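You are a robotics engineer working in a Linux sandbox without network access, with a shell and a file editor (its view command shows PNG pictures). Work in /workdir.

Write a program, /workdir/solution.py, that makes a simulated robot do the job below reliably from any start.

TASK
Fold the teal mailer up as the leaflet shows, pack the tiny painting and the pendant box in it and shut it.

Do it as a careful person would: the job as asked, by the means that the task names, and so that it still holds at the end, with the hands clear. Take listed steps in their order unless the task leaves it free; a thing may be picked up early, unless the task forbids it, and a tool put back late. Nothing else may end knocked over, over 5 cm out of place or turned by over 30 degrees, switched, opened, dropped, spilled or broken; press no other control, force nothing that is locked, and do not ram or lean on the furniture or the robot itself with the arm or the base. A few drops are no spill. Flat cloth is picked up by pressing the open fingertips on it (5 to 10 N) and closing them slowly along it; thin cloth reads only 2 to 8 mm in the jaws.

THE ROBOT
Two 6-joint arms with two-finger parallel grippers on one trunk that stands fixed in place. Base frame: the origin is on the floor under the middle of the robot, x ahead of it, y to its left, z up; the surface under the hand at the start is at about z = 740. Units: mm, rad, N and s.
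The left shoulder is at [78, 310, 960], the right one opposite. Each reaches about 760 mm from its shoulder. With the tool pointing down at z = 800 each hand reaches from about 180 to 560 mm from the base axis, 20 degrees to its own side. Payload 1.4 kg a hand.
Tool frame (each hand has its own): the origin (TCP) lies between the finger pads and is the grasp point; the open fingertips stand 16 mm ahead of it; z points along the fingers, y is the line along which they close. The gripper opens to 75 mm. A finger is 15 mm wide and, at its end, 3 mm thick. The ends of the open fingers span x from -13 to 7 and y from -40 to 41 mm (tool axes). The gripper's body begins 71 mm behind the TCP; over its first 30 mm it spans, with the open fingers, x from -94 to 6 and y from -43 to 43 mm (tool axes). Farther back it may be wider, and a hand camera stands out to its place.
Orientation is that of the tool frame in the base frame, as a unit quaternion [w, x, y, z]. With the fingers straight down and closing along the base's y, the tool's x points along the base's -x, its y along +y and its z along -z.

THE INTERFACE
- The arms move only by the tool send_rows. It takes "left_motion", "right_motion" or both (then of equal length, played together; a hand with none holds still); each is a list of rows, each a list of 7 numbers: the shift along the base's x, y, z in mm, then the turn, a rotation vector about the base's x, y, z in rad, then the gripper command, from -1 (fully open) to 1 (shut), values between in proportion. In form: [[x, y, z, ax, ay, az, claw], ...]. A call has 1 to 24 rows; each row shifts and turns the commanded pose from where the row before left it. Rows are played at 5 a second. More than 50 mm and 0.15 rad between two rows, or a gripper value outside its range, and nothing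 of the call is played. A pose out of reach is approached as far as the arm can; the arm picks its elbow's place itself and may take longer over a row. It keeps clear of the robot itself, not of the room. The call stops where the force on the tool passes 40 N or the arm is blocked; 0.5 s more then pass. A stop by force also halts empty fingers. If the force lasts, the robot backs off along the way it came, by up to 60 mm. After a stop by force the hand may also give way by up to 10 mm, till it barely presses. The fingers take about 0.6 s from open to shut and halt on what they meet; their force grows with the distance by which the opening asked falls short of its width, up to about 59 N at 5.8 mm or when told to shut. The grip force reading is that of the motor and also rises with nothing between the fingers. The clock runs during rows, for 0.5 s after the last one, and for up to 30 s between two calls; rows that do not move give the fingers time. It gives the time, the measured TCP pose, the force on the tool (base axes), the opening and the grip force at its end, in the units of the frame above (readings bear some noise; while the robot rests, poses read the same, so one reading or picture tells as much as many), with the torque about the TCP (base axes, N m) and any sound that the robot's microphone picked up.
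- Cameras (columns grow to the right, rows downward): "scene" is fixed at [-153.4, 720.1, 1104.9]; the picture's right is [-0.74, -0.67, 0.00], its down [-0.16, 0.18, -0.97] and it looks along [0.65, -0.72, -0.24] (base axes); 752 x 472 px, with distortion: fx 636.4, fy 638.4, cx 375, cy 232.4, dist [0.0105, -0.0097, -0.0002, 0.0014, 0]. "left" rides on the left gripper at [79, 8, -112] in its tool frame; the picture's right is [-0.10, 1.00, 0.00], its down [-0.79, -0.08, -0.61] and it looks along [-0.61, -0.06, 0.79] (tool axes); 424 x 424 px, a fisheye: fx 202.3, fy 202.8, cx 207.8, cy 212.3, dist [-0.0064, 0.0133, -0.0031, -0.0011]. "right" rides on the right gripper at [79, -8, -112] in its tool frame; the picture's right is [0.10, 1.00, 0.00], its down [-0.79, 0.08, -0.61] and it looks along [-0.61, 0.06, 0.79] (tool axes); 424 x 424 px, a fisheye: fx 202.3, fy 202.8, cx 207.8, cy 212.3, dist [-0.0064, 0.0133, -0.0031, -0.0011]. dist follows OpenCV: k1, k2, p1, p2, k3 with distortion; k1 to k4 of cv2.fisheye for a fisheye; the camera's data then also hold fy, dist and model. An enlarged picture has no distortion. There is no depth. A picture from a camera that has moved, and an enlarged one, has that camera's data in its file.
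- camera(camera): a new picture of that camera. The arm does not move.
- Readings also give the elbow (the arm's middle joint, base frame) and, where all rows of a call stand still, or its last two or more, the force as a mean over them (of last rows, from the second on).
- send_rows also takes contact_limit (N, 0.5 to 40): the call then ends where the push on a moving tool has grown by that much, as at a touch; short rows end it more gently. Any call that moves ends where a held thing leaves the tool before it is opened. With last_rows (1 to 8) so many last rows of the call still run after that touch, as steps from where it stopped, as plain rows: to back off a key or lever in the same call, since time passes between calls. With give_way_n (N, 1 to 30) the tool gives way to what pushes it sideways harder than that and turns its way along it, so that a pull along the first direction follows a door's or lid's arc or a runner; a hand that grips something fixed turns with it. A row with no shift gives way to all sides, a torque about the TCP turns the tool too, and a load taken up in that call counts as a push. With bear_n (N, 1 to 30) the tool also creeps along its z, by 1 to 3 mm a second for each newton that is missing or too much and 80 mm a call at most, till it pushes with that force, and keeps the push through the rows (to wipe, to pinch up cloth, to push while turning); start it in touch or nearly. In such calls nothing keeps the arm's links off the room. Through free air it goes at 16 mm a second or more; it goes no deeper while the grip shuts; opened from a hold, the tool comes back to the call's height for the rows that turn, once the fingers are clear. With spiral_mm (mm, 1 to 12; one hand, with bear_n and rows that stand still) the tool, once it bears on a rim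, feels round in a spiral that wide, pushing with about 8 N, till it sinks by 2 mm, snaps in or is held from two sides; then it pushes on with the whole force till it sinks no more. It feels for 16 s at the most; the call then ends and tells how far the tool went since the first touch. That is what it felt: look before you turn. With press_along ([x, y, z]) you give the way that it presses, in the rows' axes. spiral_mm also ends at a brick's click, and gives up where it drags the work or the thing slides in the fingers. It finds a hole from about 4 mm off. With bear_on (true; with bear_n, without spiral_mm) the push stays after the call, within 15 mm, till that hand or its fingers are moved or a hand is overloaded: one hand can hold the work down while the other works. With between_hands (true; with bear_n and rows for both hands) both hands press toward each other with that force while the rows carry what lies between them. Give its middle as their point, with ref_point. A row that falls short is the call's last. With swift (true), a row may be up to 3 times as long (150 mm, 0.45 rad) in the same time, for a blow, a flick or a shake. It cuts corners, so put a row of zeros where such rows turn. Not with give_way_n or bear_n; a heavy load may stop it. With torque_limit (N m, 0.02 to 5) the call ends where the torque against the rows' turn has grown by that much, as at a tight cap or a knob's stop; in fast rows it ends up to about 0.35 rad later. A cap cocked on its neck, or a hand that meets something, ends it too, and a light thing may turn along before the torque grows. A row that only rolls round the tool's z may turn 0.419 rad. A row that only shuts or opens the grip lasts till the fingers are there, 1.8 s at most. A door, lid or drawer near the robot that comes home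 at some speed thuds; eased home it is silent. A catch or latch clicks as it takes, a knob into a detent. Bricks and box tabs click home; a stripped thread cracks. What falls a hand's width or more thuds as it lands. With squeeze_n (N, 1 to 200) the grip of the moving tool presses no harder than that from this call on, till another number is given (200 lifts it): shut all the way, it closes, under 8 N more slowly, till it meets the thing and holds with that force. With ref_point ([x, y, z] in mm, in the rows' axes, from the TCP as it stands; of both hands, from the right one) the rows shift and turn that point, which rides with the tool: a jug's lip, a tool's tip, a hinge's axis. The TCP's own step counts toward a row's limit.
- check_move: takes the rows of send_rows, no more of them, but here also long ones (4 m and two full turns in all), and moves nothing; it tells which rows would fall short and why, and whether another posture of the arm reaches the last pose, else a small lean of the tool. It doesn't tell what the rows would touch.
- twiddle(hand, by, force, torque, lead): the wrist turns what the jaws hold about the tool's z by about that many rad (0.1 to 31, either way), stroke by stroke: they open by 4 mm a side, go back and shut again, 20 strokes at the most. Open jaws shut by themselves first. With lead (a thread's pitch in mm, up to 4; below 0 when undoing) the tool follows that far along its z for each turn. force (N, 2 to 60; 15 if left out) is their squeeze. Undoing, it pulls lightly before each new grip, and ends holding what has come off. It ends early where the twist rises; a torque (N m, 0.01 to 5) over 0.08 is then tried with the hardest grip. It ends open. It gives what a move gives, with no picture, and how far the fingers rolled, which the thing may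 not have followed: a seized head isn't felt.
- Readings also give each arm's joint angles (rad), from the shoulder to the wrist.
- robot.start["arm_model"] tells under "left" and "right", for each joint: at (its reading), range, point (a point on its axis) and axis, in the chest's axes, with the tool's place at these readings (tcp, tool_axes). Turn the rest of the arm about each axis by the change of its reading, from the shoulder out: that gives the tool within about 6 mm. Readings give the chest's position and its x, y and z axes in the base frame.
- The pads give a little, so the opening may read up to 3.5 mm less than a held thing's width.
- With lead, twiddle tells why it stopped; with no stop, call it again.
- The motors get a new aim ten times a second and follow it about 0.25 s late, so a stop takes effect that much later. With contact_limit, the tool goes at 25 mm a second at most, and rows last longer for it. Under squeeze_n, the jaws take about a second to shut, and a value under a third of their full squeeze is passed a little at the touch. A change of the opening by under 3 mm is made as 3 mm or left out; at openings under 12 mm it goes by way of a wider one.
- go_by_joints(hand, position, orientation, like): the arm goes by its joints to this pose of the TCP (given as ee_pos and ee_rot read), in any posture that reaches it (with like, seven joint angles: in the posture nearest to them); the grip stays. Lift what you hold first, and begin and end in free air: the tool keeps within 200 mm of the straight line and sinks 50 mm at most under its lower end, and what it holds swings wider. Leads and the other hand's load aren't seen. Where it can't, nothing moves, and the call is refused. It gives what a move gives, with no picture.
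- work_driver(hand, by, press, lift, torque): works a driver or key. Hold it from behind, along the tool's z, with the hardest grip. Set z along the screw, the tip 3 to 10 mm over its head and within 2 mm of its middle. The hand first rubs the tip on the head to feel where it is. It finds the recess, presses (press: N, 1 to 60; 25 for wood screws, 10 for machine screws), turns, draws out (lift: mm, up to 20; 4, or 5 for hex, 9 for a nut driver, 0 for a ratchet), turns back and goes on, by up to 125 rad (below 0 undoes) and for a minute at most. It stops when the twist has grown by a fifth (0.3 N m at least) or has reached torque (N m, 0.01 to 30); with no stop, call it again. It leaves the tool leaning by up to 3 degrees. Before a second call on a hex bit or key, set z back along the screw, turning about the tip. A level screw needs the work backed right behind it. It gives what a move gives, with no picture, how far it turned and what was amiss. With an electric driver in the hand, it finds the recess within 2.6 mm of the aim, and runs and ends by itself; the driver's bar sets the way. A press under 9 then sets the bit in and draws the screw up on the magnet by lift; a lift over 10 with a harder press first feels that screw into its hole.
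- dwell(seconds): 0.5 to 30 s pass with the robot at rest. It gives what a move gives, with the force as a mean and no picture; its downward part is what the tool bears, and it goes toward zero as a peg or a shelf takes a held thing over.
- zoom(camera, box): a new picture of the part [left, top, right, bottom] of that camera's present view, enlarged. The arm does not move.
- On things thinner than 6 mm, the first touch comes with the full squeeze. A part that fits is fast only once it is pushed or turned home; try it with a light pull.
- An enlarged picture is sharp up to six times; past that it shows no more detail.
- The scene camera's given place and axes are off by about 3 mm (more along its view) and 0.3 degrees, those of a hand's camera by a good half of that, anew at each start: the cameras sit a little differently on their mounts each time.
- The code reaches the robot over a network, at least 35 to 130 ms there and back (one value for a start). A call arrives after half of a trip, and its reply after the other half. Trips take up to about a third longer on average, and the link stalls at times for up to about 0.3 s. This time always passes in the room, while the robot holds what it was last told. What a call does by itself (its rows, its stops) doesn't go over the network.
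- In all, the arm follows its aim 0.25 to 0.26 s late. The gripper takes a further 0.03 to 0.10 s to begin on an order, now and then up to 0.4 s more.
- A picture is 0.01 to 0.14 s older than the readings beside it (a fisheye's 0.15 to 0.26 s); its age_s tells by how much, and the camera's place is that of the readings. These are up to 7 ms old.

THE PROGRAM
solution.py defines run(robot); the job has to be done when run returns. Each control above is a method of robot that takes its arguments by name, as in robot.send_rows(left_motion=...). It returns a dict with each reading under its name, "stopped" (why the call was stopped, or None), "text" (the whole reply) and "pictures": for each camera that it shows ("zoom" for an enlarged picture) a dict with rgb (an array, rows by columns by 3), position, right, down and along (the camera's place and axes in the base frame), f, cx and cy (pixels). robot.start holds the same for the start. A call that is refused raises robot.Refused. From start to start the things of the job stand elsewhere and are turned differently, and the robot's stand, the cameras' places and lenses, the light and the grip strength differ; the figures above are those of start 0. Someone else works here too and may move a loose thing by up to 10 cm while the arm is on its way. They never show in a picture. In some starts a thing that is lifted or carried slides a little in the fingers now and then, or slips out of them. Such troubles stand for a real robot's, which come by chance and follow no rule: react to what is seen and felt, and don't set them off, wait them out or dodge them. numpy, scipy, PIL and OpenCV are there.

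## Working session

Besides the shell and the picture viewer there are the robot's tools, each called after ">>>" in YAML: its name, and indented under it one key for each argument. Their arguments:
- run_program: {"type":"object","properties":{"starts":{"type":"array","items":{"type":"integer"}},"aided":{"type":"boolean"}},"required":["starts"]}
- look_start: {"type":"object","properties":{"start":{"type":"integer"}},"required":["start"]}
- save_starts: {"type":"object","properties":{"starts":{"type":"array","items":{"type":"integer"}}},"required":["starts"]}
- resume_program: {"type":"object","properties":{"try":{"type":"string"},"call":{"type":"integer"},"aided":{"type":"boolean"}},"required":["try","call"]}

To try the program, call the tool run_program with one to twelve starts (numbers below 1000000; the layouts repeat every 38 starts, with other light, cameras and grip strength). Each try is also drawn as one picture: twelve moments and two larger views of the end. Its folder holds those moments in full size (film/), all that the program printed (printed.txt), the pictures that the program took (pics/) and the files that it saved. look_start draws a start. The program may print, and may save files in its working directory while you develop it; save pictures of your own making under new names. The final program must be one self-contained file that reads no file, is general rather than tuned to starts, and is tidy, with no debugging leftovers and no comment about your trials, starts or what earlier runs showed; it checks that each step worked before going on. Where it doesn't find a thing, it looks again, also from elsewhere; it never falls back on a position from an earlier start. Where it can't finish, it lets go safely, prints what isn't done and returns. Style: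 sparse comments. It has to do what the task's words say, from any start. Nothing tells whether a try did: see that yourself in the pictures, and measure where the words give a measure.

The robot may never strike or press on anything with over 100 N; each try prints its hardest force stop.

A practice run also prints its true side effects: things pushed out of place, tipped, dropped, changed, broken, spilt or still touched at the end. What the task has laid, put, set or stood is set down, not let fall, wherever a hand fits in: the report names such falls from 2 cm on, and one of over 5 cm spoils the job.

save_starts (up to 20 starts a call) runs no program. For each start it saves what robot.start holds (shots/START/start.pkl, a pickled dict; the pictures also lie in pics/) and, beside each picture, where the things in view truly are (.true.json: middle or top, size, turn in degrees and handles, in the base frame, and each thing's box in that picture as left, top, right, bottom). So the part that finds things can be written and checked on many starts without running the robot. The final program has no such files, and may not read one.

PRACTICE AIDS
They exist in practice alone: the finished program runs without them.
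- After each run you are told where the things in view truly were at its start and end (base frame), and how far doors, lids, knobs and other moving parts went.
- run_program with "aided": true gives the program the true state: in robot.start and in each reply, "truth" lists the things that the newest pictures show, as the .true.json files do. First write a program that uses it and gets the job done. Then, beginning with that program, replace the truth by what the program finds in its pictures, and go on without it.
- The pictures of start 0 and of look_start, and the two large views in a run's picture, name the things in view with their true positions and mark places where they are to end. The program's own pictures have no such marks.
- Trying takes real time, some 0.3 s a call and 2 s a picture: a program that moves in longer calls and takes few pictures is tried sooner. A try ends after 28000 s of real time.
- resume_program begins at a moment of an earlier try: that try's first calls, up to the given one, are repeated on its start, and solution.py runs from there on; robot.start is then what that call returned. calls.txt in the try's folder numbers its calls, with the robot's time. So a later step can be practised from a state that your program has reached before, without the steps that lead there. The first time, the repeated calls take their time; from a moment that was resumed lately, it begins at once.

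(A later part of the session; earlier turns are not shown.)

```bash
cd /workdir && ls
```

```text
__pycache__
build.py
calib.pkl
dev
dry.py
dry2.py
fit0.py
last.sh
lg.sh
mont.py
parts
pics
plot.py
res.sh
runs
shots
snap.py
solution.py
src.py
start0
t.py
t2.py
tab.py
v
```

```bash
cd /workdir && cat parts/10_base.py
```

```text
"""Fold the teal mailer, pack the painting and the pendant box in it, and shut it.

Units are mm, N, s and degrees; joint angles are in rad.
"""
from collections import namedtuple

import cv2
import numpy as np
from scipy import ndimage
from scipy.optimize import least_squares
from scipy.spatial.transform import Rotation

TABLE = 740.0
X, Y, Z = np.eye(3)
NONE = np.zeros(3)


class Trouble(Exception):
    """A step did not come out as planned."""


# ---------------------------------------------------------------- geometry

def vec(*values):
    return np.array(values, float)


def norm(v):
    return float(np.linalg.norm(v))


def unit(v):
    return v / norm(v)


def sin(degrees):
    return np.sin(np.radians(degrees))


def cos(degrees):
    return np.cos(np.radians(degrees))


def wrap(degrees, period=360):
    return (degrees + period / 2) % period - period / 2


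def heading(degrees):
    return vec(cos(degrees), sin(degrees), 0)


def bearing(v):
    return np.degrees(np.arctan2(v[1], v[0]))


def matrix(rotation_vector):
    return cv2.Rodrigues(np.asarray(rotation_vector, float))[0]


def rotvec(R):
    return Rotation.from_matrix(R).as_rotvec()


def turn(axis, degrees):
    return matrix(np.radians(degrees) * axis)


def ramp(start, end, step):
    """Even steps from start to end, both included."""
    return np.linspace(start, end, int(np.ceil(abs(end - start) / step)) + 1)


# ---------------------------------------------------------------- arms
# The hand's place is the point midway between its fingertips. Its "horn" is the bulge of
# the gripper along the tool's -x; the camera sits on the opposite side.

JOINT_RANGE = np.array([[-2.583, 3.019], [-1.536, 2.059], [0.035, 3.054],
                        [-1.536, 1.536], [0.035, 3.107], [-2.059, 2.059]])
JOINT_STIFFNESS = vec(80, 80, 80, 10, 10, 10) * 1000
JOINT_SAG = np.radians([0, -0.1, -0.3, 0, 0, 0])
BACKLASH = np.radians([0.23, 0, 0, 0, 0, 0])
UPPER_ARM, FOREARM = 264.0, np.hypot(245, 60)
WRIST_TO_TIP = vec(44, 0, 182.3)
TIP_AHEAD = 16.0
FULL_WIDTH = 75.0
DOWN = np.diag([-1.0, 1, -1])
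TOOL_BALLS = np.array([[0, 0, -8, 10], [-15, 0, -45, 32], [-20, 35, -100, 32], [-20, -35, -100, 32],
                       [-68, 35, -100, 32], [-68, -35, -100, 32], [-44, 0, -145, 40], [79, 0, -128, 22]])

Pose = namedtuple('Pose', 'p R width force', defaults=(0.0, NONE))


def tool(horn, azimuth=0, lean=0):
    """Fingers down with the horn toward `horn`, then the wrist leant toward `azimuth`."""
    return turn(heading(azimuth + 90), lean) @ turn(Z, horn) @ DOWN


def tool_along(fingers, horn):
    z, x = unit(fingers), -unit(horn)
    return np.stack([x, np.cross(z, x), z], 1)


def arm_base(side):
    return vec(60, 300 * side, 960)


def links(side, q):
    """Shoulder, elbow, forearm's end, wrist, fingertips and the tool's orientation."""
    R = matrix(-side * q[0] * Z)
    shoulder = arm_base(side) + 20 * R[:, 0]
    R = R @ matrix(q[1] * Y)
    elbow = shoulder + UPPER_ARM * R[:, 2]
    R = R @ matrix((q[2] - np.pi / 2) * Y)
    end = elbow + R @ vec(245, 0, 60)
    R = R @ matrix((q[3] - np.pi / 2) * Y)
    wrist = end - 74 * R[:, 2]
    R = R @ matrix(side * (q[4] - np.pi / 2) * X) @ matrix(side * q[5] * Z) @ DOWN
    return shoulder, elbow, end, wrist, wrist + R @ WRIST_TO_TIP, R


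def forward(side, q):
    return links(side, q)[-2:]


def inverse(side, p, R):
    """Joint angles for a pose and their least margin to a limit, negative if out of reach."""
    wrist = p - R @ WRIST_TO_TIP - arm_base(side)
    swing = np.arctan2(wrist[1], wrist[0])
    M = matrix(-swing * Z) @ R @ DOWN
    roll, pitch = -np.arcsin(np.clip(M[1, 2], -1, 1)), np.arctan2(M[0, 2], M[2, 2])
    N = (matrix(pitch * Y) @ matrix(roll * X)).T @ M
    out = np.hypot(wrist[0], wrist[1]) - 20 + 74 * np.sin(pitch)
    up = wrist[2] + 74 * np.cos(pitch)
    span = np.hypot(out, up)
    bend = np.arccos(np.clip((span ** 2 - UPPER_ARM ** 2 - FOREARM ** 2) / (2 * UPPER_ARM * FOREARM), -1, 1))
    q2 = np.arctan2(out, up) - np.arctan2(FOREARM * np.sin(bend), UPPER_ARM + FOREARM * np.cos(bend))
    q3 = bend + np.arctan2(60, 245)
    q = vec(-side * swing, q2, q3, pitch + np.pi - q2 - q3, np.pi / 2 + side * roll,
            side * np.arctan2(N[1, 0], N[0, 0]))
    return q, min(np.min(q - JOINT_RANGE[:, 0]), np.min(JOINT_RANGE[:, 1] - q), (UPPER_ARM + FOREARM - span) / 100)


def jacobian(side, q):
    p = forward(side, q)[0]
    return np.stack([(forward(side, q + d)[0] - p) / 1e-5 for d in 1e-5 * np.eye(6)], 1)


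def body(side, q):
    """Centres and radii of balls that cover the hand and forearm."""
    _, elbow, end, wrist, p, R = links(side, q)
    arm = [wrist, end, (2 * end + elbow) / 3, (end + 2 * elbow) / 3, elbow]
    return np.vstack([p + TOOL_BALLS[:, :3] @ R.T, arm]), np.r_[TOOL_BALLS[:, 3], [42] * 5]


def clearance(side, q):
    """The gap between the arm and the table or the robot's own platform."""
    centres, radii = body(side, q)
    to_platform = np.linalg.norm(centres - np.clip(centres, (-85, -440, 815), (158, 440, 860)), axis=1)
    return np.min(np.minimum(centres[:, 2] - TABLE, to_platform) - radii)


def read_joints(reading, name):
    return np.delete(np.array(reading[name + '_joint angles'], float), 2)


def read_pose(reading, name):
    R = Rotation.from_quat(np.roll(reading[name + '_ee_rot'], -1)).as_matrix()
    return np.array(reading[name + '_ee_pos']) + TIP_AHEAD * R[:, 2], R


def blend(a, b, t):
    R = matrix(t * rotvec(b.R @ a.R.T)) @ a.R
    return Pose(a.p + t * (b.p - a.p), R, a.width + t * (b.width - a.width), a.force + t * (b.force - a.force))


class Arm:
    """Turns true hand poses into commands that allow for joint offsets, friction and softness."""

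    def __init__(self, name, reading):
        self.name, self.side = name, 1 if name == 'left' else -1
        self.offset = np.zeros(6)
        self.way = np.zeros(6)
        self.read(reading)
        self.aim, self.command = self.q, self.q
        self.width, self.force = self.opening, NONE
        self.sent = read_pose(reading, name)

    def read(self, reading):
        self.q = read_joints(reading, self.name)
        self.opening = reading[self.name + '_gripper_width']

    def link_angles(self):
        return self.q - BACKLASH * self.way

    def pose(self):
        return Pose(*forward(self.side, self.link_angles() + self.offset), self.opening)

    def goal(self):
        return Pose(*forward(self.side, self.aim + self.offset), self.width, self.force)

    def reach(self, pose):
        return inverse(self.side, pose.p, pose.R)[1]

    def friction(self):
        wrist = links(self.side, self.aim)[3] - arm_base(self.side)
        shoulder = np.clip(1.05 + (np.hypot(*wrist[:2]) - 285) * 0.0031, 0.7, 1.8)
        return np.radians([0.45, shoulder, 0.85, 0.6, 0.75, 0.68]) + BACKLASH

    def steer(self, pose):
        """Take a pose as the next aim and give the joint command that leads there."""
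        aim = inverse(self.side, pose.p, pose.R)[0] - self.offset
        self.way = np.clip(self.way + (aim - self.aim) / np.radians(0.12), -1, 1)
        self.aim, self.width, self.force = aim, pose.width, pose.force
        command = aim + JOINT_SAG + self.way * self.friction()
        if pose.force.any():
            command += pose.force @ jacobian(self.side, aim) / JOINT_STIFFNESS
        self.command = np.clip(command, JOINT_RANGE[:, 0] + 0.005, JOINT_RANGE[:, 1] - 0.005)
        return self.command, pose.width

    def row(self, command, width):
        (p0, R0), (p, R) = self.sent, forward(self.side, command)
        self.sent = p, R
        shift = p - p0 - TIP_AHEAD * (R[:, 2] - R0[:, 2])
        return np.r_[shift, rotvec(R @ R0.T), np.clip(1 - 2 * width / FULL_WIDTH, -1, 1)]


class Body:
    """Both arms, moved together."""

    def __init__(self, robot):
        self.robot = robot
        self.left, self.right = self.arms = [Arm(name, robot.start) for name in ('left', 'right')]
        self.clicks = 0

    def note(self, reply):
        for arm in self.arms:
            arm.read(reply)
        self.clicks += str(reply.get('heard', '')).count('click')

    def wait(self, seconds):
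        self.note(self.robot.dwell(seconds=seconds))

    def send(self, commands, **options):
        """Play joint commands. Gives the number of the one at which the call was stopped, if it was."""
        rows, source = {arm: [] for arm in commands}, []
        for i, step in enumerate(zip(*commands.values())):
            step = [arm.row(*command) for arm, command in zip(commands, step)]
            parts = 1 + int(max(max(norm(row[:3]) / 49, norm(row[3:6]) / 0.148) for row in step))
            source += [i] * parts
            for arm, row in zip(commands, step):
                rows[arm] += [[*(row[:6] / parts).tolist(), float(row[6])]] * parts
        for first in range(0, len(source), 24):
            motions = {arm.name + '_motion': rows[arm][first:first + 24] for arm in rows}
            reply = self.robot.send_rows(**motions, **options)
            self.note(reply)
            if reply['stopped']:
                for arm in self.arms:
                    arm.sent = forward(arm.side, arm.q)
                if 'left the tool' not in reply['stopped']:
                    for arm in self.arms:
                        arm.aim, arm.command, arm.way, arm.force = arm.q, arm.q, np.zeros(6), NONE
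                    raise Trouble(reply['stopped'].split(';')[0])
                return source[min(first + int(reply['stopped'].split()[3]) - 1, len(source) - 1)]
        return None

    def play(self, paths, **options):
        """Play one pose a row for each arm."""
        for arm, path in paths.items():
            if min(arm.reach(pose) for pose in path) < 0:
                raise Trouble(f'the {arm.name} hand cannot reach')
        count = max(len(path) for path in paths.values())
        commands = {arm: [arm.steer(pose) for pose in path + path[-1:] * (count - len(path))]
                    for arm, path in paths.items()}
        for _ in range(4):
            stop = self.send(commands, **options)
            if stop is None:
                return
            # A stop for a slipping grip drops the commands of both arms: take them up again.
            commands = {arm: commands[arm][stop:] if arm in commands else [(arm.command, arm.width)] * (count - stop)
                        for arm in self.arms}
            count -= stop
        raise Trouble('the grip keeps slipping')

    def move(self, keys, step=25, rows=1, **options):
        """Straight moves through each arm's poses, with at least `rows` rows to each."""
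        paths = {arm: [arm.goal()] for arm in keys}
        for i in range(max(len(poses) for poses in keys.values())):
            legs = {arm: (paths[arm][-1], poses[min(i, len(poses) - 1)]) for arm, poses in keys.items()}
            length = max(max(norm(b.p - a.p) / step, norm(rotvec(b.R @ a.R.T)) / 0.1) for a, b in legs.values())
            count = max(rows, int(np.ceil(length)))
            for arm, (a, b) in legs.items():
                paths[arm] += [blend(a, b, (k + 1) / count) for k in range(count)]
        self.play({arm: path[1:] for arm, path in paths.items()}, **options)

    def swing(self, goals, step=35, **options):
        """Free moves by the joints, arched where the hand would otherwise sag below its ends."""
        paths = {}
        for arm, goal in goals.items():
            if arm.reach(goal) < 0:
                raise Trouble(f'the {arm.name} hand cannot reach')
            q0, q1 = arm.aim + arm.offset, inverse(arm.side, goal.p, goal.R)[0]
            poses = [forward(arm.side, q0 + t * (q1 - q0)) for t in np.linspace(0, 1, 9)]
            length = max(max(norm(b[0] - a[0]) / step, norm(rotvec(b[1] @ a[1].T)) / 0.13)
                         for a, b in zip(poses, poses[1:]))
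            times = np.linspace(0, 1, 3 + int(8 * length))[1:]
            wanted = min(clearance(arm.side, q0), clearance(arm.side, q1), 50) - 5
            for arch in np.arange(0, 0.5, 0.04):
                path = [q0 + t * (q1 - q0) - 4 * t * (1 - t) * arch * vec(0, 1, 0, 0, 0, 0) for t in times]
                if min(clearance(arm.side, q) for q in path) > wanted:
                    break
            paths[arm] = [Pose(*forward(arm.side, q), goal.width) for q in path]
        self.play(paths, **options)
```

```bash
cd /workdir && cat parts/20_mailer.py parts/30_vision.py
```

```text
# ---------------------------------------------------------------- the mailer
# Its frame lies under the middle of its base: x toward a side wall (sign +1 or -1), y toward the lid.

CARD = 3.0
Panel = namedtuple('Panel', 'parent hinge outward outline')


def arc(x, y, radius, start, end):
    return [(x + radius * cos(a), y + radius * sin(a)) for a in np.linspace(start, end, 6)]


def symmetric(half):
    return half + [(-x, y) for x, y in half[::-1] if x]


def make_panels():
    panels = {
        'base': Panel(None, NONE, NONE, symmetric([(88.3, -54), (88.3, 54)])),
        'front': Panel('base', -54 * Y, -Y, symmetric(arc(0, -113, 10.5, 90, 0) + [(85.5, -113), (85.5, -54)])),
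        'back': Panel('base', 54 * Y, Y, symmetric([(85.5, 54), (85.5, 113)])),
        'lid': Panel('back', 113 * Y, Y, symmetric([(77.5, 113), (77.5, 217.5)])),
        'tuck': Panel('lid', 217.5 * Y, Y, symmetric([(71.7, 217.5)] + arc(49.2, 248, 22.5, 0, 90)))}
    ear = [(85, 57.3), (131.7, 57.3), (134.7, 60.5), (134.7, 95.2), (110, 109.3), (85, 111)]
    end = [(154, 50.8), (211.5, 47.8), (211.5, 40), (213.8, 38), (213.8, 19), (211.5, 17)]
    wing = [(77, 114.5), (86, 117.8), (96.7, 124.3), (108.5, 134.8), (118.4, 147.6), (126.6, 161.5),
            (126.6, 194), (77, 211.6)]
    for s in (1, -1):
        for name, parent, hinge, outline in [
                ('front ear', 'front', 85, [(x, -y) for x, y in ear]),
                ('back ear', 'back', 85, ear),
                ('outer', 'base', 88.3, [(88.3, -55), (147.3, -55), (147.3, 55), (88.3, 55)]),
                ('top', ('outer', s), 147.3, [(147.3, -51), (154, -51), (154, 51), (147.3, 51)]),
                ('inner', ('top', s), 154, end + [(x, -y) for x, y in end[::-1]]),
                ('wing', 'lid', 77, wing)]:
            panels[name, s] = Panel(parent, s * hinge * X, s * X, [(s * x, y) for x, y in outline])
    return panels


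PANELS = make_panels()


class Mailer:
    """The mailer's place and the angles of its creases, by name."""

    def __init__(self, values=()):
        self.values = dict.fromkeys(['x', 'y', 'yaw', *PANELS], 0.0)
        self.values.update(values)

    def __getitem__(self, name):
        return self.values[name]

    def but(self, changes):
        return Mailer({**self.values, **changes})

    @property
    def origin(self):
        return vec(self['x'], self['y'], TABLE)

    @property
    def axes(self):
        return turn(Z, self['yaw'])

    @property
    def middle(self):
        """The middle of the flat blank."""
        return self.origin + self.axes @ (65 * Y)

    def frames(self):
        """For each panel, the motion that takes it from the flat blank to the room."""
        frames = {'base': (self.axes, self.origin)}
        for name, panel in PANELS.items():
            if panel.parent:
                R0, t0 = frames[panel.parent]
                R = turn(vec(panel.outward[1], -panel.outward[0], 0), self[name])
                hinge = panel.hinge + CARD / 2 * Z
                frames[name] = R0 @ R, R0 @ (hinge - R @ hinge) + t0
        return frames

    def spot(self, name, x, y):
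        R, t = self.frames()[name]
        return R @ vec(x, y, CARD / 2) + t


def rim_points(outline, spacing):
    """Points round an outline, anticlockwise, and its outward normals there."""
    corners = np.array(outline, float)
    if cv2.contourArea(corners.astype(np.float32), True) < 0:
        corners = corners[::-1]
    points, normals = [], []
    for a, b in zip(corners, np.roll(corners, -1, 0)):
        count = int(norm(b - a) / spacing) + 1
        along = unit(b - a)
        points += [(*(a + (b - a) * k / count), 0) for k in range(count)]
        normals += [(along[1], -along[0], 0)] * count
    return np.array(points), np.array(normals)


RIMS = {name: rim_points(panel.outline, 4) for name, panel in PANELS.items()}
ROUGH_RIMS = {name: rim_points(panel.outline, 30) for name, panel in PANELS.items()}


def carried_by(hinge, name):
    return name is not None and (name == hinge or carried_by(hinge, PANELS[name].parent))


# ---------------------------------------------------------------- pictures

def camera_pose(picture):
    u, _, vt = np.linalg.svd(np.stack([picture['right'], picture['down'], picture['along']], 1))
    return np.array(picture['position'], float), u @ vt


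def nudged(p, R, change):
    """A pose shifted and turned (rad) in the room's axes."""
    return p + change[:3], matrix(change[3:]) @ R


class View:
    """A picture, sorted into teal card, table and neither, with its camera."""

    def __init__(self, picture, origin, axes):
        self.origin, self.axes = origin, axes
        self.focal = vec(picture['f'], picture.get('fy', picture['f']))
        self.centre = vec(picture['cx'], picture['cy'])
        self.fisheye = picture.get('model') == 'fisheye'
        self.distortion = picture.get('dist')
        self.rgb = cv2.GaussianBlur(np.asarray(picture['rgb'], np.float32), (0, 0), 0.7)
        red, green, blue = self.rgb.transpose(2, 0, 1)
        self.signal = np.maximum(np.minimum(green, 0.65 * green + 0.35 * blue) - 0.85 * red, 0)
        self.teal = np.clip((self.signal / (green + 10) - 0.2) / 0.12, 0, 1)
        warm = (np.minimum(red - blue, 2.5 * (green - blue)) / (red + 10) - 0.12) / 0.08
        self.table = np.clip(warm, 0, 1) * np.clip((red - 45) / 45, 0, 1) * (red > 0.95 * green)
        self.evidence = cv2.resize(self.teal - self.table, None, fx=0.5, fy=0.5, interpolation=cv2.INTER_AREA)

    def project(self, points):
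        x, y, z = np.moveaxis((points - self.origin) @ self.axes, -1, 0)
        if self.fisheye:
            r = np.hypot(x, y) + 1e-9
            angle = np.minimum(np.arctan2(r, z), 1.7)
            scale = angle * np.polyval([*self.distortion[::-1], 1], angle ** 2) / r
            return np.stack([x * scale, y * scale], -1) * self.focal + self.centre
        x, y = x / np.maximum(z, 1), y / np.maximum(z, 1)
        if self.distortion is not None:
            k1, k2, p1, p2, k3 = self.distortion
            r2 = np.minimum(x * x + y * y, 2)
            scale = np.polyval([k3, k2, k1, 1], r2)
            x, y = (x * scale + 2 * p1 * x * y + p2 * (r2 + 2 * x * x),
                    y * scale + 2 * p2 * x * y + p1 * (r2 + 2 * y * y))
        return np.stack([x, y], -1) * self.focal + self.centre

    def pixel_size(self, point):
        return norm(point - self.origin) / self.focal[0]


def sample(image, pixels):
    pixels = pixels.astype(np.float32)
    return cv2.remap(image, pixels[..., 0], pixels[..., 1], cv2.INTER_LINEAR)


def fill(shape, polygons):
    mask = np.zeros(shape, np.uint8)
    for polygon in polygons:
        cv2.fillPoly(mask, [np.rint(np.clip(polygon, -2000, 2000) * 8).astype(np.int32)], 1, shift=3)
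    return mask


def faces(view, frames, rims):
    """The rim of each panel's face that is turned to the camera."""
    found = []
    for name, (R, t) in frames.items():
        level = CARD if (view.origin - t) @ R[:, 2] > CARD / 2 else 0
        found.append(rims[name][0] @ R.T + (t + level * R[:, 2]))
    return np.concatenate(found), np.cumsum([len(points) for points in found])[:-1]


def silhouette(view, frames):
    points, cuts = faces(view, frames, ROUGH_RIMS)
    return fill(view.evidence.shape, np.split(view.project(points) / 2 - 0.25, cuts))


def agreement(views, mailer):
    """The teal area that this mailer would cover in the views, less the table that it would hide."""
    frames = mailer.frames()
    return sum(cv2.sumElems(view.evidence * silhouette(view, frames))[0] * view.weight for view in views)


def climb(views, mailer, steps, rounds=4):
    """Pattern search for the best agreement, with the steps halved after each round."""
    best = agreement(views, mailer)
    for scale in 0.5 ** np.arange(rounds):
        for _ in range(8):
            before = best
            for name, step in steps.items():
                for change in (step * scale, -step * scale):
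                    trial = mailer.but({name: mailer[name] + change})
                    score = agreement(views, trial)
                    if score > best:
                        mailer, best = trial, score
                        break
            if best == before:
                break
    return best, mailer


def teal_edges(view, pixels, normals, radius):
    """How far along each normal the teal ends, and where such an end was seen at all."""
    along = np.arange(-radius - 3, radius + 8.01, 0.5)
    line = pixels[:, None] + along[:, None] * normals[:, None]
    teal, signal, table = (sample(image, line) for image in (view.teal, view.signal, view.table))
    count = len(along) - 22

    def mean(values, *shifts):
        return sum(values[:, shift:shift + count] for shift in shifts) / len(shifts)

    inside, offsets = mean(signal, 0, 1, 2), along[6:6 + count]
    seen = ((mean(teal, 0, 1, 2) > 0.7) & (mean(teal, 11, 12, 13) < 0.3)
            & (np.maximum(mean(table, 12, 14), mean(table, 20, 22)) > 0.3))
    score = seen * (mean(signal, 4) - mean(signal, 8)) / (inside + 3) * (1 - 0.4 * np.abs(offsets) / radius)
    best, each = score.argmax(1), np.arange(len(pixels))
    profile = signal[each[:, None], best[:, None] + np.arange(2, 11)] / (inside[each, best, None] + 1e-6)
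    return offsets[best] - 2.25 + 0.5 * np.clip(profile, 0, 1.1).sum(1), score[each, best] > 0.2


def outline_errors(view, frames, radius):
    """Points on the mailer's silhouette, their panels, their pixels per mm of shift, and their errors."""
    points, cuts = faces(view, frames, RIMS)
    outward = np.concatenate([RIMS[name][1] @ R.T for name, (R, _) in frames.items()])
    tangent = np.concatenate([np.cross(Z, RIMS[name][1]) @ R.T for name, (R, _) in frames.items()])
    panel = np.searchsorted(cuts, np.arange(len(points)), 'right')
    pixels = view.project(points)
    mask = fill(view.teal.shape, np.split(pixels, cuts)).astype(np.float32)
    normals = (view.project(points + tangent) - pixels)[:, ::-1] * (1, -1)
    normals /= np.linalg.norm(normals, axis=1, keepdims=True) + 1e-9
    normals *= np.sign(np.sum((view.project(points + outward) - pixels) * normals, 1))[:, None]
    probe = sample(mask, pixels[:, None] + vec(-3, 2.5, 5)[:, None] * normals[:, None])
    keep = (probe[:, 0] > 0.9) & (probe[:, 1:].sum(1) < 0.1)
    points, panel, pixels, normals = points[keep], panel[keep], pixels[keep], normals[keep]
    if not keep.any():
        return points, panel, points, np.zeros(0)
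    errors, seen = teal_edges(view, pixels, normals, radius)
    gradient = np.stack([np.sum((view.project(points + d) - pixels) * normals, 1) for d in (X, Y, Z)], 1)
    return points[seen], panel[seen], gradient[seen], errors[seen]


def align(views, mailer, spread, camera_spread, radii=(12, 8, 5, 4, 3, 3)):
    """Fit the mailer's outline to the teal edges, letting the named values and the cameras give.

    Gives the mailer, the cameras' changes, the covariance of both, and the edge points that agree.
    """
    names, start = list(spread), mailer
    homes = [(view.origin, view.axes) for view in views]
    prior = 1 / np.r_[list(spread.values()), np.tile(np.repeat(camera_spread, 3), len(views))] ** 2
    change = np.zeros(len(prior))
    for radius in radii:
        frames = mailer.frames()
        H, g, agreeing = np.diag(prior), -prior * change, 0
        for i, view in enumerate(views):
            points, panel, gradient, errors = outline_errors(view, frames, radius)
            J = np.zeros((len(points), len(prior)))
            for k, name in enumerate(names):
                if name in ('x', 'y'):
                    J[:, k] = gradient[:, 'xy'.index(name)]
                    continue
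                name = 'base' if name == 'yaw' else name
                (R, t), hinge = frames[name], PANELS[name]
                axis = Z if name == 'base' else R @ np.cross(hinge.outward, Z)
                moved = np.array([carried_by(name, other) for other in frames])[panel]
                lever = points - R @ (hinge.hinge + CARD / 2 * Z) - t
                J[:, k] = moved * np.radians(np.cross(lever, gradient) @ axis)
            first = len(names) + 6 * i
            J[:, first:first + 6] = -np.hstack([gradient, np.cross(points - view.origin, gradient)])
            weights = 1 / (1 + (4 * errors / radius) ** 2) / 2.0 ** 2
            H += J.T @ (J * weights[:, None])
            g += J.T @ (weights * errors)
            agreeing += np.sum(np.abs(errors) < 1.2)
        change += np.linalg.solve(H, g)
        mailer = start.but({name: start[name] + d for name, d in zip(names, change)})
        shifts = change[len(names):].reshape(-1, 6)
        for view, home, shift in zip(views, homes, shifts):
            view.origin, view.axes = nudged(*home, shift)
    for view, home in zip(views, homes):
        view.origin, view.axes = home
    return mailer, shifts, np.linalg.inv(H), agreeing
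```

```bash
cd /workdir && cat parts/40_eyes.py parts/60_job.py build.py dev/hook.py solution.py | head -500
```

```text
Shot = namedtuple('Shot', 'picture arm q')


class Eyes:
    """The three cameras and what has been learnt about where they truly are."""

    def __init__(self, robot, body):
        self.robot, self.body = robot, body
        pictures = robot.start['pictures']
        self.scene = View(pictures['scene'], *camera_pose(pictures['scene']))
        self.first_shots = [Shot(pictures['scene'], None, None)]
        self.mounts = {}
        for arm in body.arms:
            (p, R), (origin, axes) = forward(arm.side, arm.q), camera_pose(pictures[arm.name])
            self.mounts[arm] = R.T @ (origin - p), R.T @ axes
            self.first_shots.append(Shot(pictures[arm.name], arm, arm.q))
        self.errors = {key: np.zeros(6) for key in (None, *body.arms)}

    def hand_shot(self, arm):
        return Shot(self.robot.camera(camera=arm.name)['pictures'][arm.name], arm, arm.link_angles())

    def scene_shot(self, point, size):
        half = size / 2 / self.scene.pixel_size(point) * vec(1, 0.63)
        corner = np.array(self.scene.teal.shape[::-1])
        half *= min(1, *(corner / 2 / half))
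        centre = np.clip(self.scene.project(point), half, corner - half)
        box = [int(value) for value in (*(centre - half), *(centre + half))]
        return Shot(self.robot.zoom(camera='scene', box=box)['pictures']['zoom'], None, None)

    def camera(self, shot):
        if shot.arm is None:
            return nudged(*camera_pose(shot.picture), self.errors[None])
        p, R = forward(shot.arm.side, shot.q + shot.arm.offset)
        origin, axes = nudged(*self.mounts[shot.arm], self.errors[shot.arm])
        return p + R @ origin, R @ axes

    def view(self, shot, point):
        view = View(shot.picture, *self.camera(shot))
        view.weight = (2 * view.pixel_size(point)) ** 2
        return view

    def find_blank(self, shots):
        views = [self.view(shot, vec(420, 0, TABLE)) for shot in shots]
        found = []
        for yaw in range(0, 360, 30):
            x, y, _ = vec(420, -30, 0) - 65 * heading(yaw + 90)
            found.append(climb(views, Mailer({'x': x, 'y': y, 'yaw': yaw}), {'x': 50, 'y': 50, 'yaw': 12}, 2))
        found.sort(key=lambda item: -item[0])
        found = [climb(views, mailer, {'x': 16, 'y': 16, 'yaw': 6}, 3) for _, mailer in found[:4]]
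        return max(found, key=lambda item: item[0])[1]

    def calibrate(self, shots, blank):
        """Find the joint offsets, the cameras' errors and the blank's place from pictures of the blank.

        Gives the blank and the least number of pictures of one hand that bear the result out.
        """
        arms = self.body.arms
        scale = np.r_[30, 30, 5, [np.radians(2)] * 12, np.tile(np.repeat([1.7, 0.003], 3), 2), np.repeat([3, 0.005], 3)]
        x, start = np.zeros(len(scale)), blank

        def adopt(x):
            (dx, dy, dyaw), parts = (x * scale)[:3], (x * scale)[3:].reshape(5, 6)
            arms[0].offset, arms[1].offset = parts[:2]
            self.errors = dict(zip((*arms, None), parts[2:]))
            return start.but({'x': start['x'] + dx, 'y': start['y'] + dy, 'yaw': start['yaw'] + dyaw})

        def misfit(x):
            blank = adopt(x)
            rows = []
            for shot, origin, axes, whiten in seen:
                p, R = self.camera(shot)
                error = np.r_[p - blank.origin - blank.axes @ origin, rotvec(R @ (blank.axes @ axes).T)]
                rows.append(whiten @ error)
            return np.array(rows)

        def cost(x):
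            rows = misfit(x)
            return np.r_[x, (rows / (1 + np.sum(rows ** 2, 1, keepdims=True) / 16) ** 0.35).ravel()]

        for radii in (28, 20, 14, 10, 7, 5, 4, 3), (10, 7, 5, 4, 3, 3):
            blank, seen = adopt(x), []
            for shot in shots:
                view = self.view(shot, blank.origin)
                _, (shift,), covariance, agreeing = align([view], blank, {}, (25, 0.08), radii)
                if agreeing > 60:
                    origin, axes = nudged(view.origin, view.axes, shift)
                    noise = np.diag(np.repeat([0.6, 0.002], 3) ** 2)
                    whiten = np.linalg.cholesky(np.linalg.inv(covariance + noise)).T
                    seen.append((shot, blank.axes.T @ (origin - blank.origin), blank.axes.T @ axes, whiten))
            if len(seen) < 4:
                return adopt(0 * x), 0
            x = least_squares(cost, x, method='lm', diff_step=None, ftol=1e-4).x
        good = [item[0].arm for item, row in zip(seen, misfit(x)) if norm(row) < 4]
        return adopt(x), min(good.count(arm) for arm in arms)


# ---------------------------------------------------------------- the job

class Hand:
    """An arm at work in a frame of its own, which may be a mirror image."""

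    def __init__(self, job, arm, flip, frame=None):
        self.job, self.arm, self.flip, self.frame = job, arm, flip, frame

    def placement(self):
        origin, axes = self.frame or (self.job.mailer.origin, self.job.mailer.axes)
        return origin, axes * (self.flip, 1, 1)

    def to_room(self, pose):
        origin, axes = self.placement()
        return Pose(origin + axes @ pose.p, axes @ pose.R * (1, self.flip, 1), pose.width, axes @ pose.force)

    def from_room(self, pose):
        origin, axes = self.placement()
        return Pose(axes.T @ (pose.p - origin), axes.T @ pose.R * (1, self.flip, 1), pose.width, axes.T @ pose.force)


def sided(arm, p, horn, azimuth, lean, width=0.0):
    """A pose in the room, given as for the right arm and mirrored for the left."""
    s = -arm.side
    return Pose(p * vec(1, s, 1), tool(s * horn, s * azimuth, lean), width)


class Job:
    def __init__(self, robot):
        self.body = Body(robot)
        self.eyes = Eyes(robot, self.body)
        self.mailer = None

    def survey(self):
        """Look the table over, and calibrate both arms on the flat blank."""
        body, eyes = self.body, self.eyes
        shots = list(eyes.first_shots)
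        for _ in range(3):
            body.swing({arm: sided(arm, vec(380, -300, 940), 0, 180, 25) for arm in body.arms})
            shots += [eyes.hand_shot(arm) for arm in body.arms]
            blank = eyes.find_blank(shots)
            shots.append(eyes.scene_shot(blank.middle, 600))
            target = np.clip(blank.middle, (360, -60, TABLE), (440, 60, TABLE))
            for azimuth, lean, distance, spin, aside in [
                    (-175, 45, 170, -40, 70), (-125, 5, 110, -80, 70), (-100, 25, 110, -80, 0),
                    (-100, 60, 170, -80, 0), (-100, 60, 170, 0, 0), (-100, 45, 110, 40, 0),
                    (-125, 45, 170, 80, 0), (-150, 45, 240, 80, 70)]:
                goals = {}
                for arm in body.arms:
                    pose = sided(arm, -aside * Y, azimuth + 180 + spin, azimuth, lean)
                    goals[arm] = pose._replace(p=target + pose.p - distance * pose.R[:, 2])
                body.swing(goals)
                body.wait(0.5)
                shots += [eyes.hand_shot(arm) for arm in body.arms]
            shots.append(eyes.scene_shot(blank.middle, 600))
            self.mailer, support = eyes.calibrate(shots, blank)
            if support >= 6:
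                self.shots = shots
                return
            shots = []
        raise Trouble('the flat mailer was not found')

    def stages(self):
        return [self.survey]
import glob
open('/workdir/src.py','w').write(''.join(open(f).read() for f in sorted(glob.glob('/workdir/parts/*.py'))))
"""dev wrapper: records calls, logs, saves and restores the job at stage borders"""
import sys, os, glob, pickle, time, traceback, json, inspect, shutil
import numpy as np
from PIL import Image
np.set_printoptions(precision=1,suppress=True,linewidth=200)
LOG=None
def log(*a):
    global LOG
    if LOG is None: LOG=open('log.txt','w')
    print(*a,file=LOG,flush=True)
def strip(r):
    r=dict(r); r['pictures']={k:{a:b for a,b in p.items() if a!='rgb'} for k,p in (r.get('pictures') or {}).items()}; r.pop('text',None); return r
def read(folder,pics=True):
    out=[]
    with open(os.path.join(folder,'rec.pkl'),'rb') as f:
        while True:
            try: out.append(pickle.load(f))
            except Exception: return out
def files(folder,rec):
    """call number -> picture file"""
    F=sorted((f for f in glob.glob(folder+'/pics/*.png') if not os.path.basename(f).startswith('000')),key=lambda f:int(os.path.basename(f).split('_')[0]))
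    N=[e[0] for e in rec if e[1] in('camera','zoom')]
    return dict(zip(N[::-1],F[::-1])) if len(F)>len(N) else dict(zip(N,F))
def with_rgb(folder,n,r,F):
    r=dict(r); r['pictures']={k:dict(p,rgb=np.array(Image.open(F.get(n) or '%s/pics/000_%s.png'%(folder,k)).convert('RGB'))) for k,p in r['pictures'].items()}; return r
class End(BaseException): pass
class Rec:
    def __init__(s,robot,n=0):
        s._r=robot; s.n=n; s._f=open('rec.pkl','wb'); s.start=robot.start; s.Refused=robot.Refused; s.last=s.start; s.reading=s.start; s.truth={}; s._dump((n,'start',{},s.start))
    def _dump(s,e):
        pickle.dump((*e[:3],strip(e[3])),s._f); s._f.flush()
        for t in e[3].get('truth') or []: s.truth[t['name']]=dict(t,n=s.n)
    def __getattr__(s,name):
        if name.startswith('_'): raise AttributeError(name)
        def call(**kw):
            s.n+=1; r=getattr(s._r,name)(**kw); s._dump((s.n,name,kw,r)); s.last=r
            if 'time' in r: s.reading=r
            for l in r.get('text','').splitlines():
                if l.strip() and not l.startswith(('stops so far','time','left_','right_','chest','left joints','right joints','taken')) and name not in('zoom','camera'): log(s.n,'TEXT',l[:150])
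            return r
        return call
class Replay:
    """offline robot that gives the recorded replies in their order"""
    Refused=RuntimeError
    def __init__(s,folder):
        s._d=folder; s._rec=read(folder); s._F=files(folder,s._rec); s.n=0; s.truth={}; s.start=s.reading=s._take(0)
    def _take(s,i):
        n,_,_,r=s._rec[i]
        for t in r.get('truth') or []: s.truth[t['name']]=dict(t,n=n)
        return with_rgb(s._d,n,r,s._F)
    def __getattr__(s,name):
        if name.startswith('_'): raise AttributeError(name)
        def call(**kw):
            while True:
                s.n+=1
                if s.n>=len(s._rec): raise End()
                if s._rec[s.n][1]==name: break
            s.last=s._take(s.n); return s.last
        return call
import sys; sys.path[:0]=['/workdir/dev','/workdir']
import hook, src, pickle, time, traceback, numpy as np
from hook import log
def run(robot):
    R=hook.Rec(robot); job=src.Job(R); T=[]
    send=src.Body.send
    def spy(self,commands,**kw):
        out=send(self,commands,**kw); T.append({a.name:(a.aim.copy(),a.command.copy(),a.way.copy(),a.q.copy()) for a in self.arms}); return out
    src.Body.send=spy
    try:
        job.survey(); m=R.truth['teal mailer']
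        print('err',np.round([job.mailer['x']-m['centre'][0],job.mailer['y']-m['centre'][1],src.wrap(job.mailer['yaw']-m['yaw'])],2),R.n,R.reading['time'])
    except Exception: print(traceback.format_exc()[-600:])
    pickle.dump(T,open('track.pkl','wb'))
```

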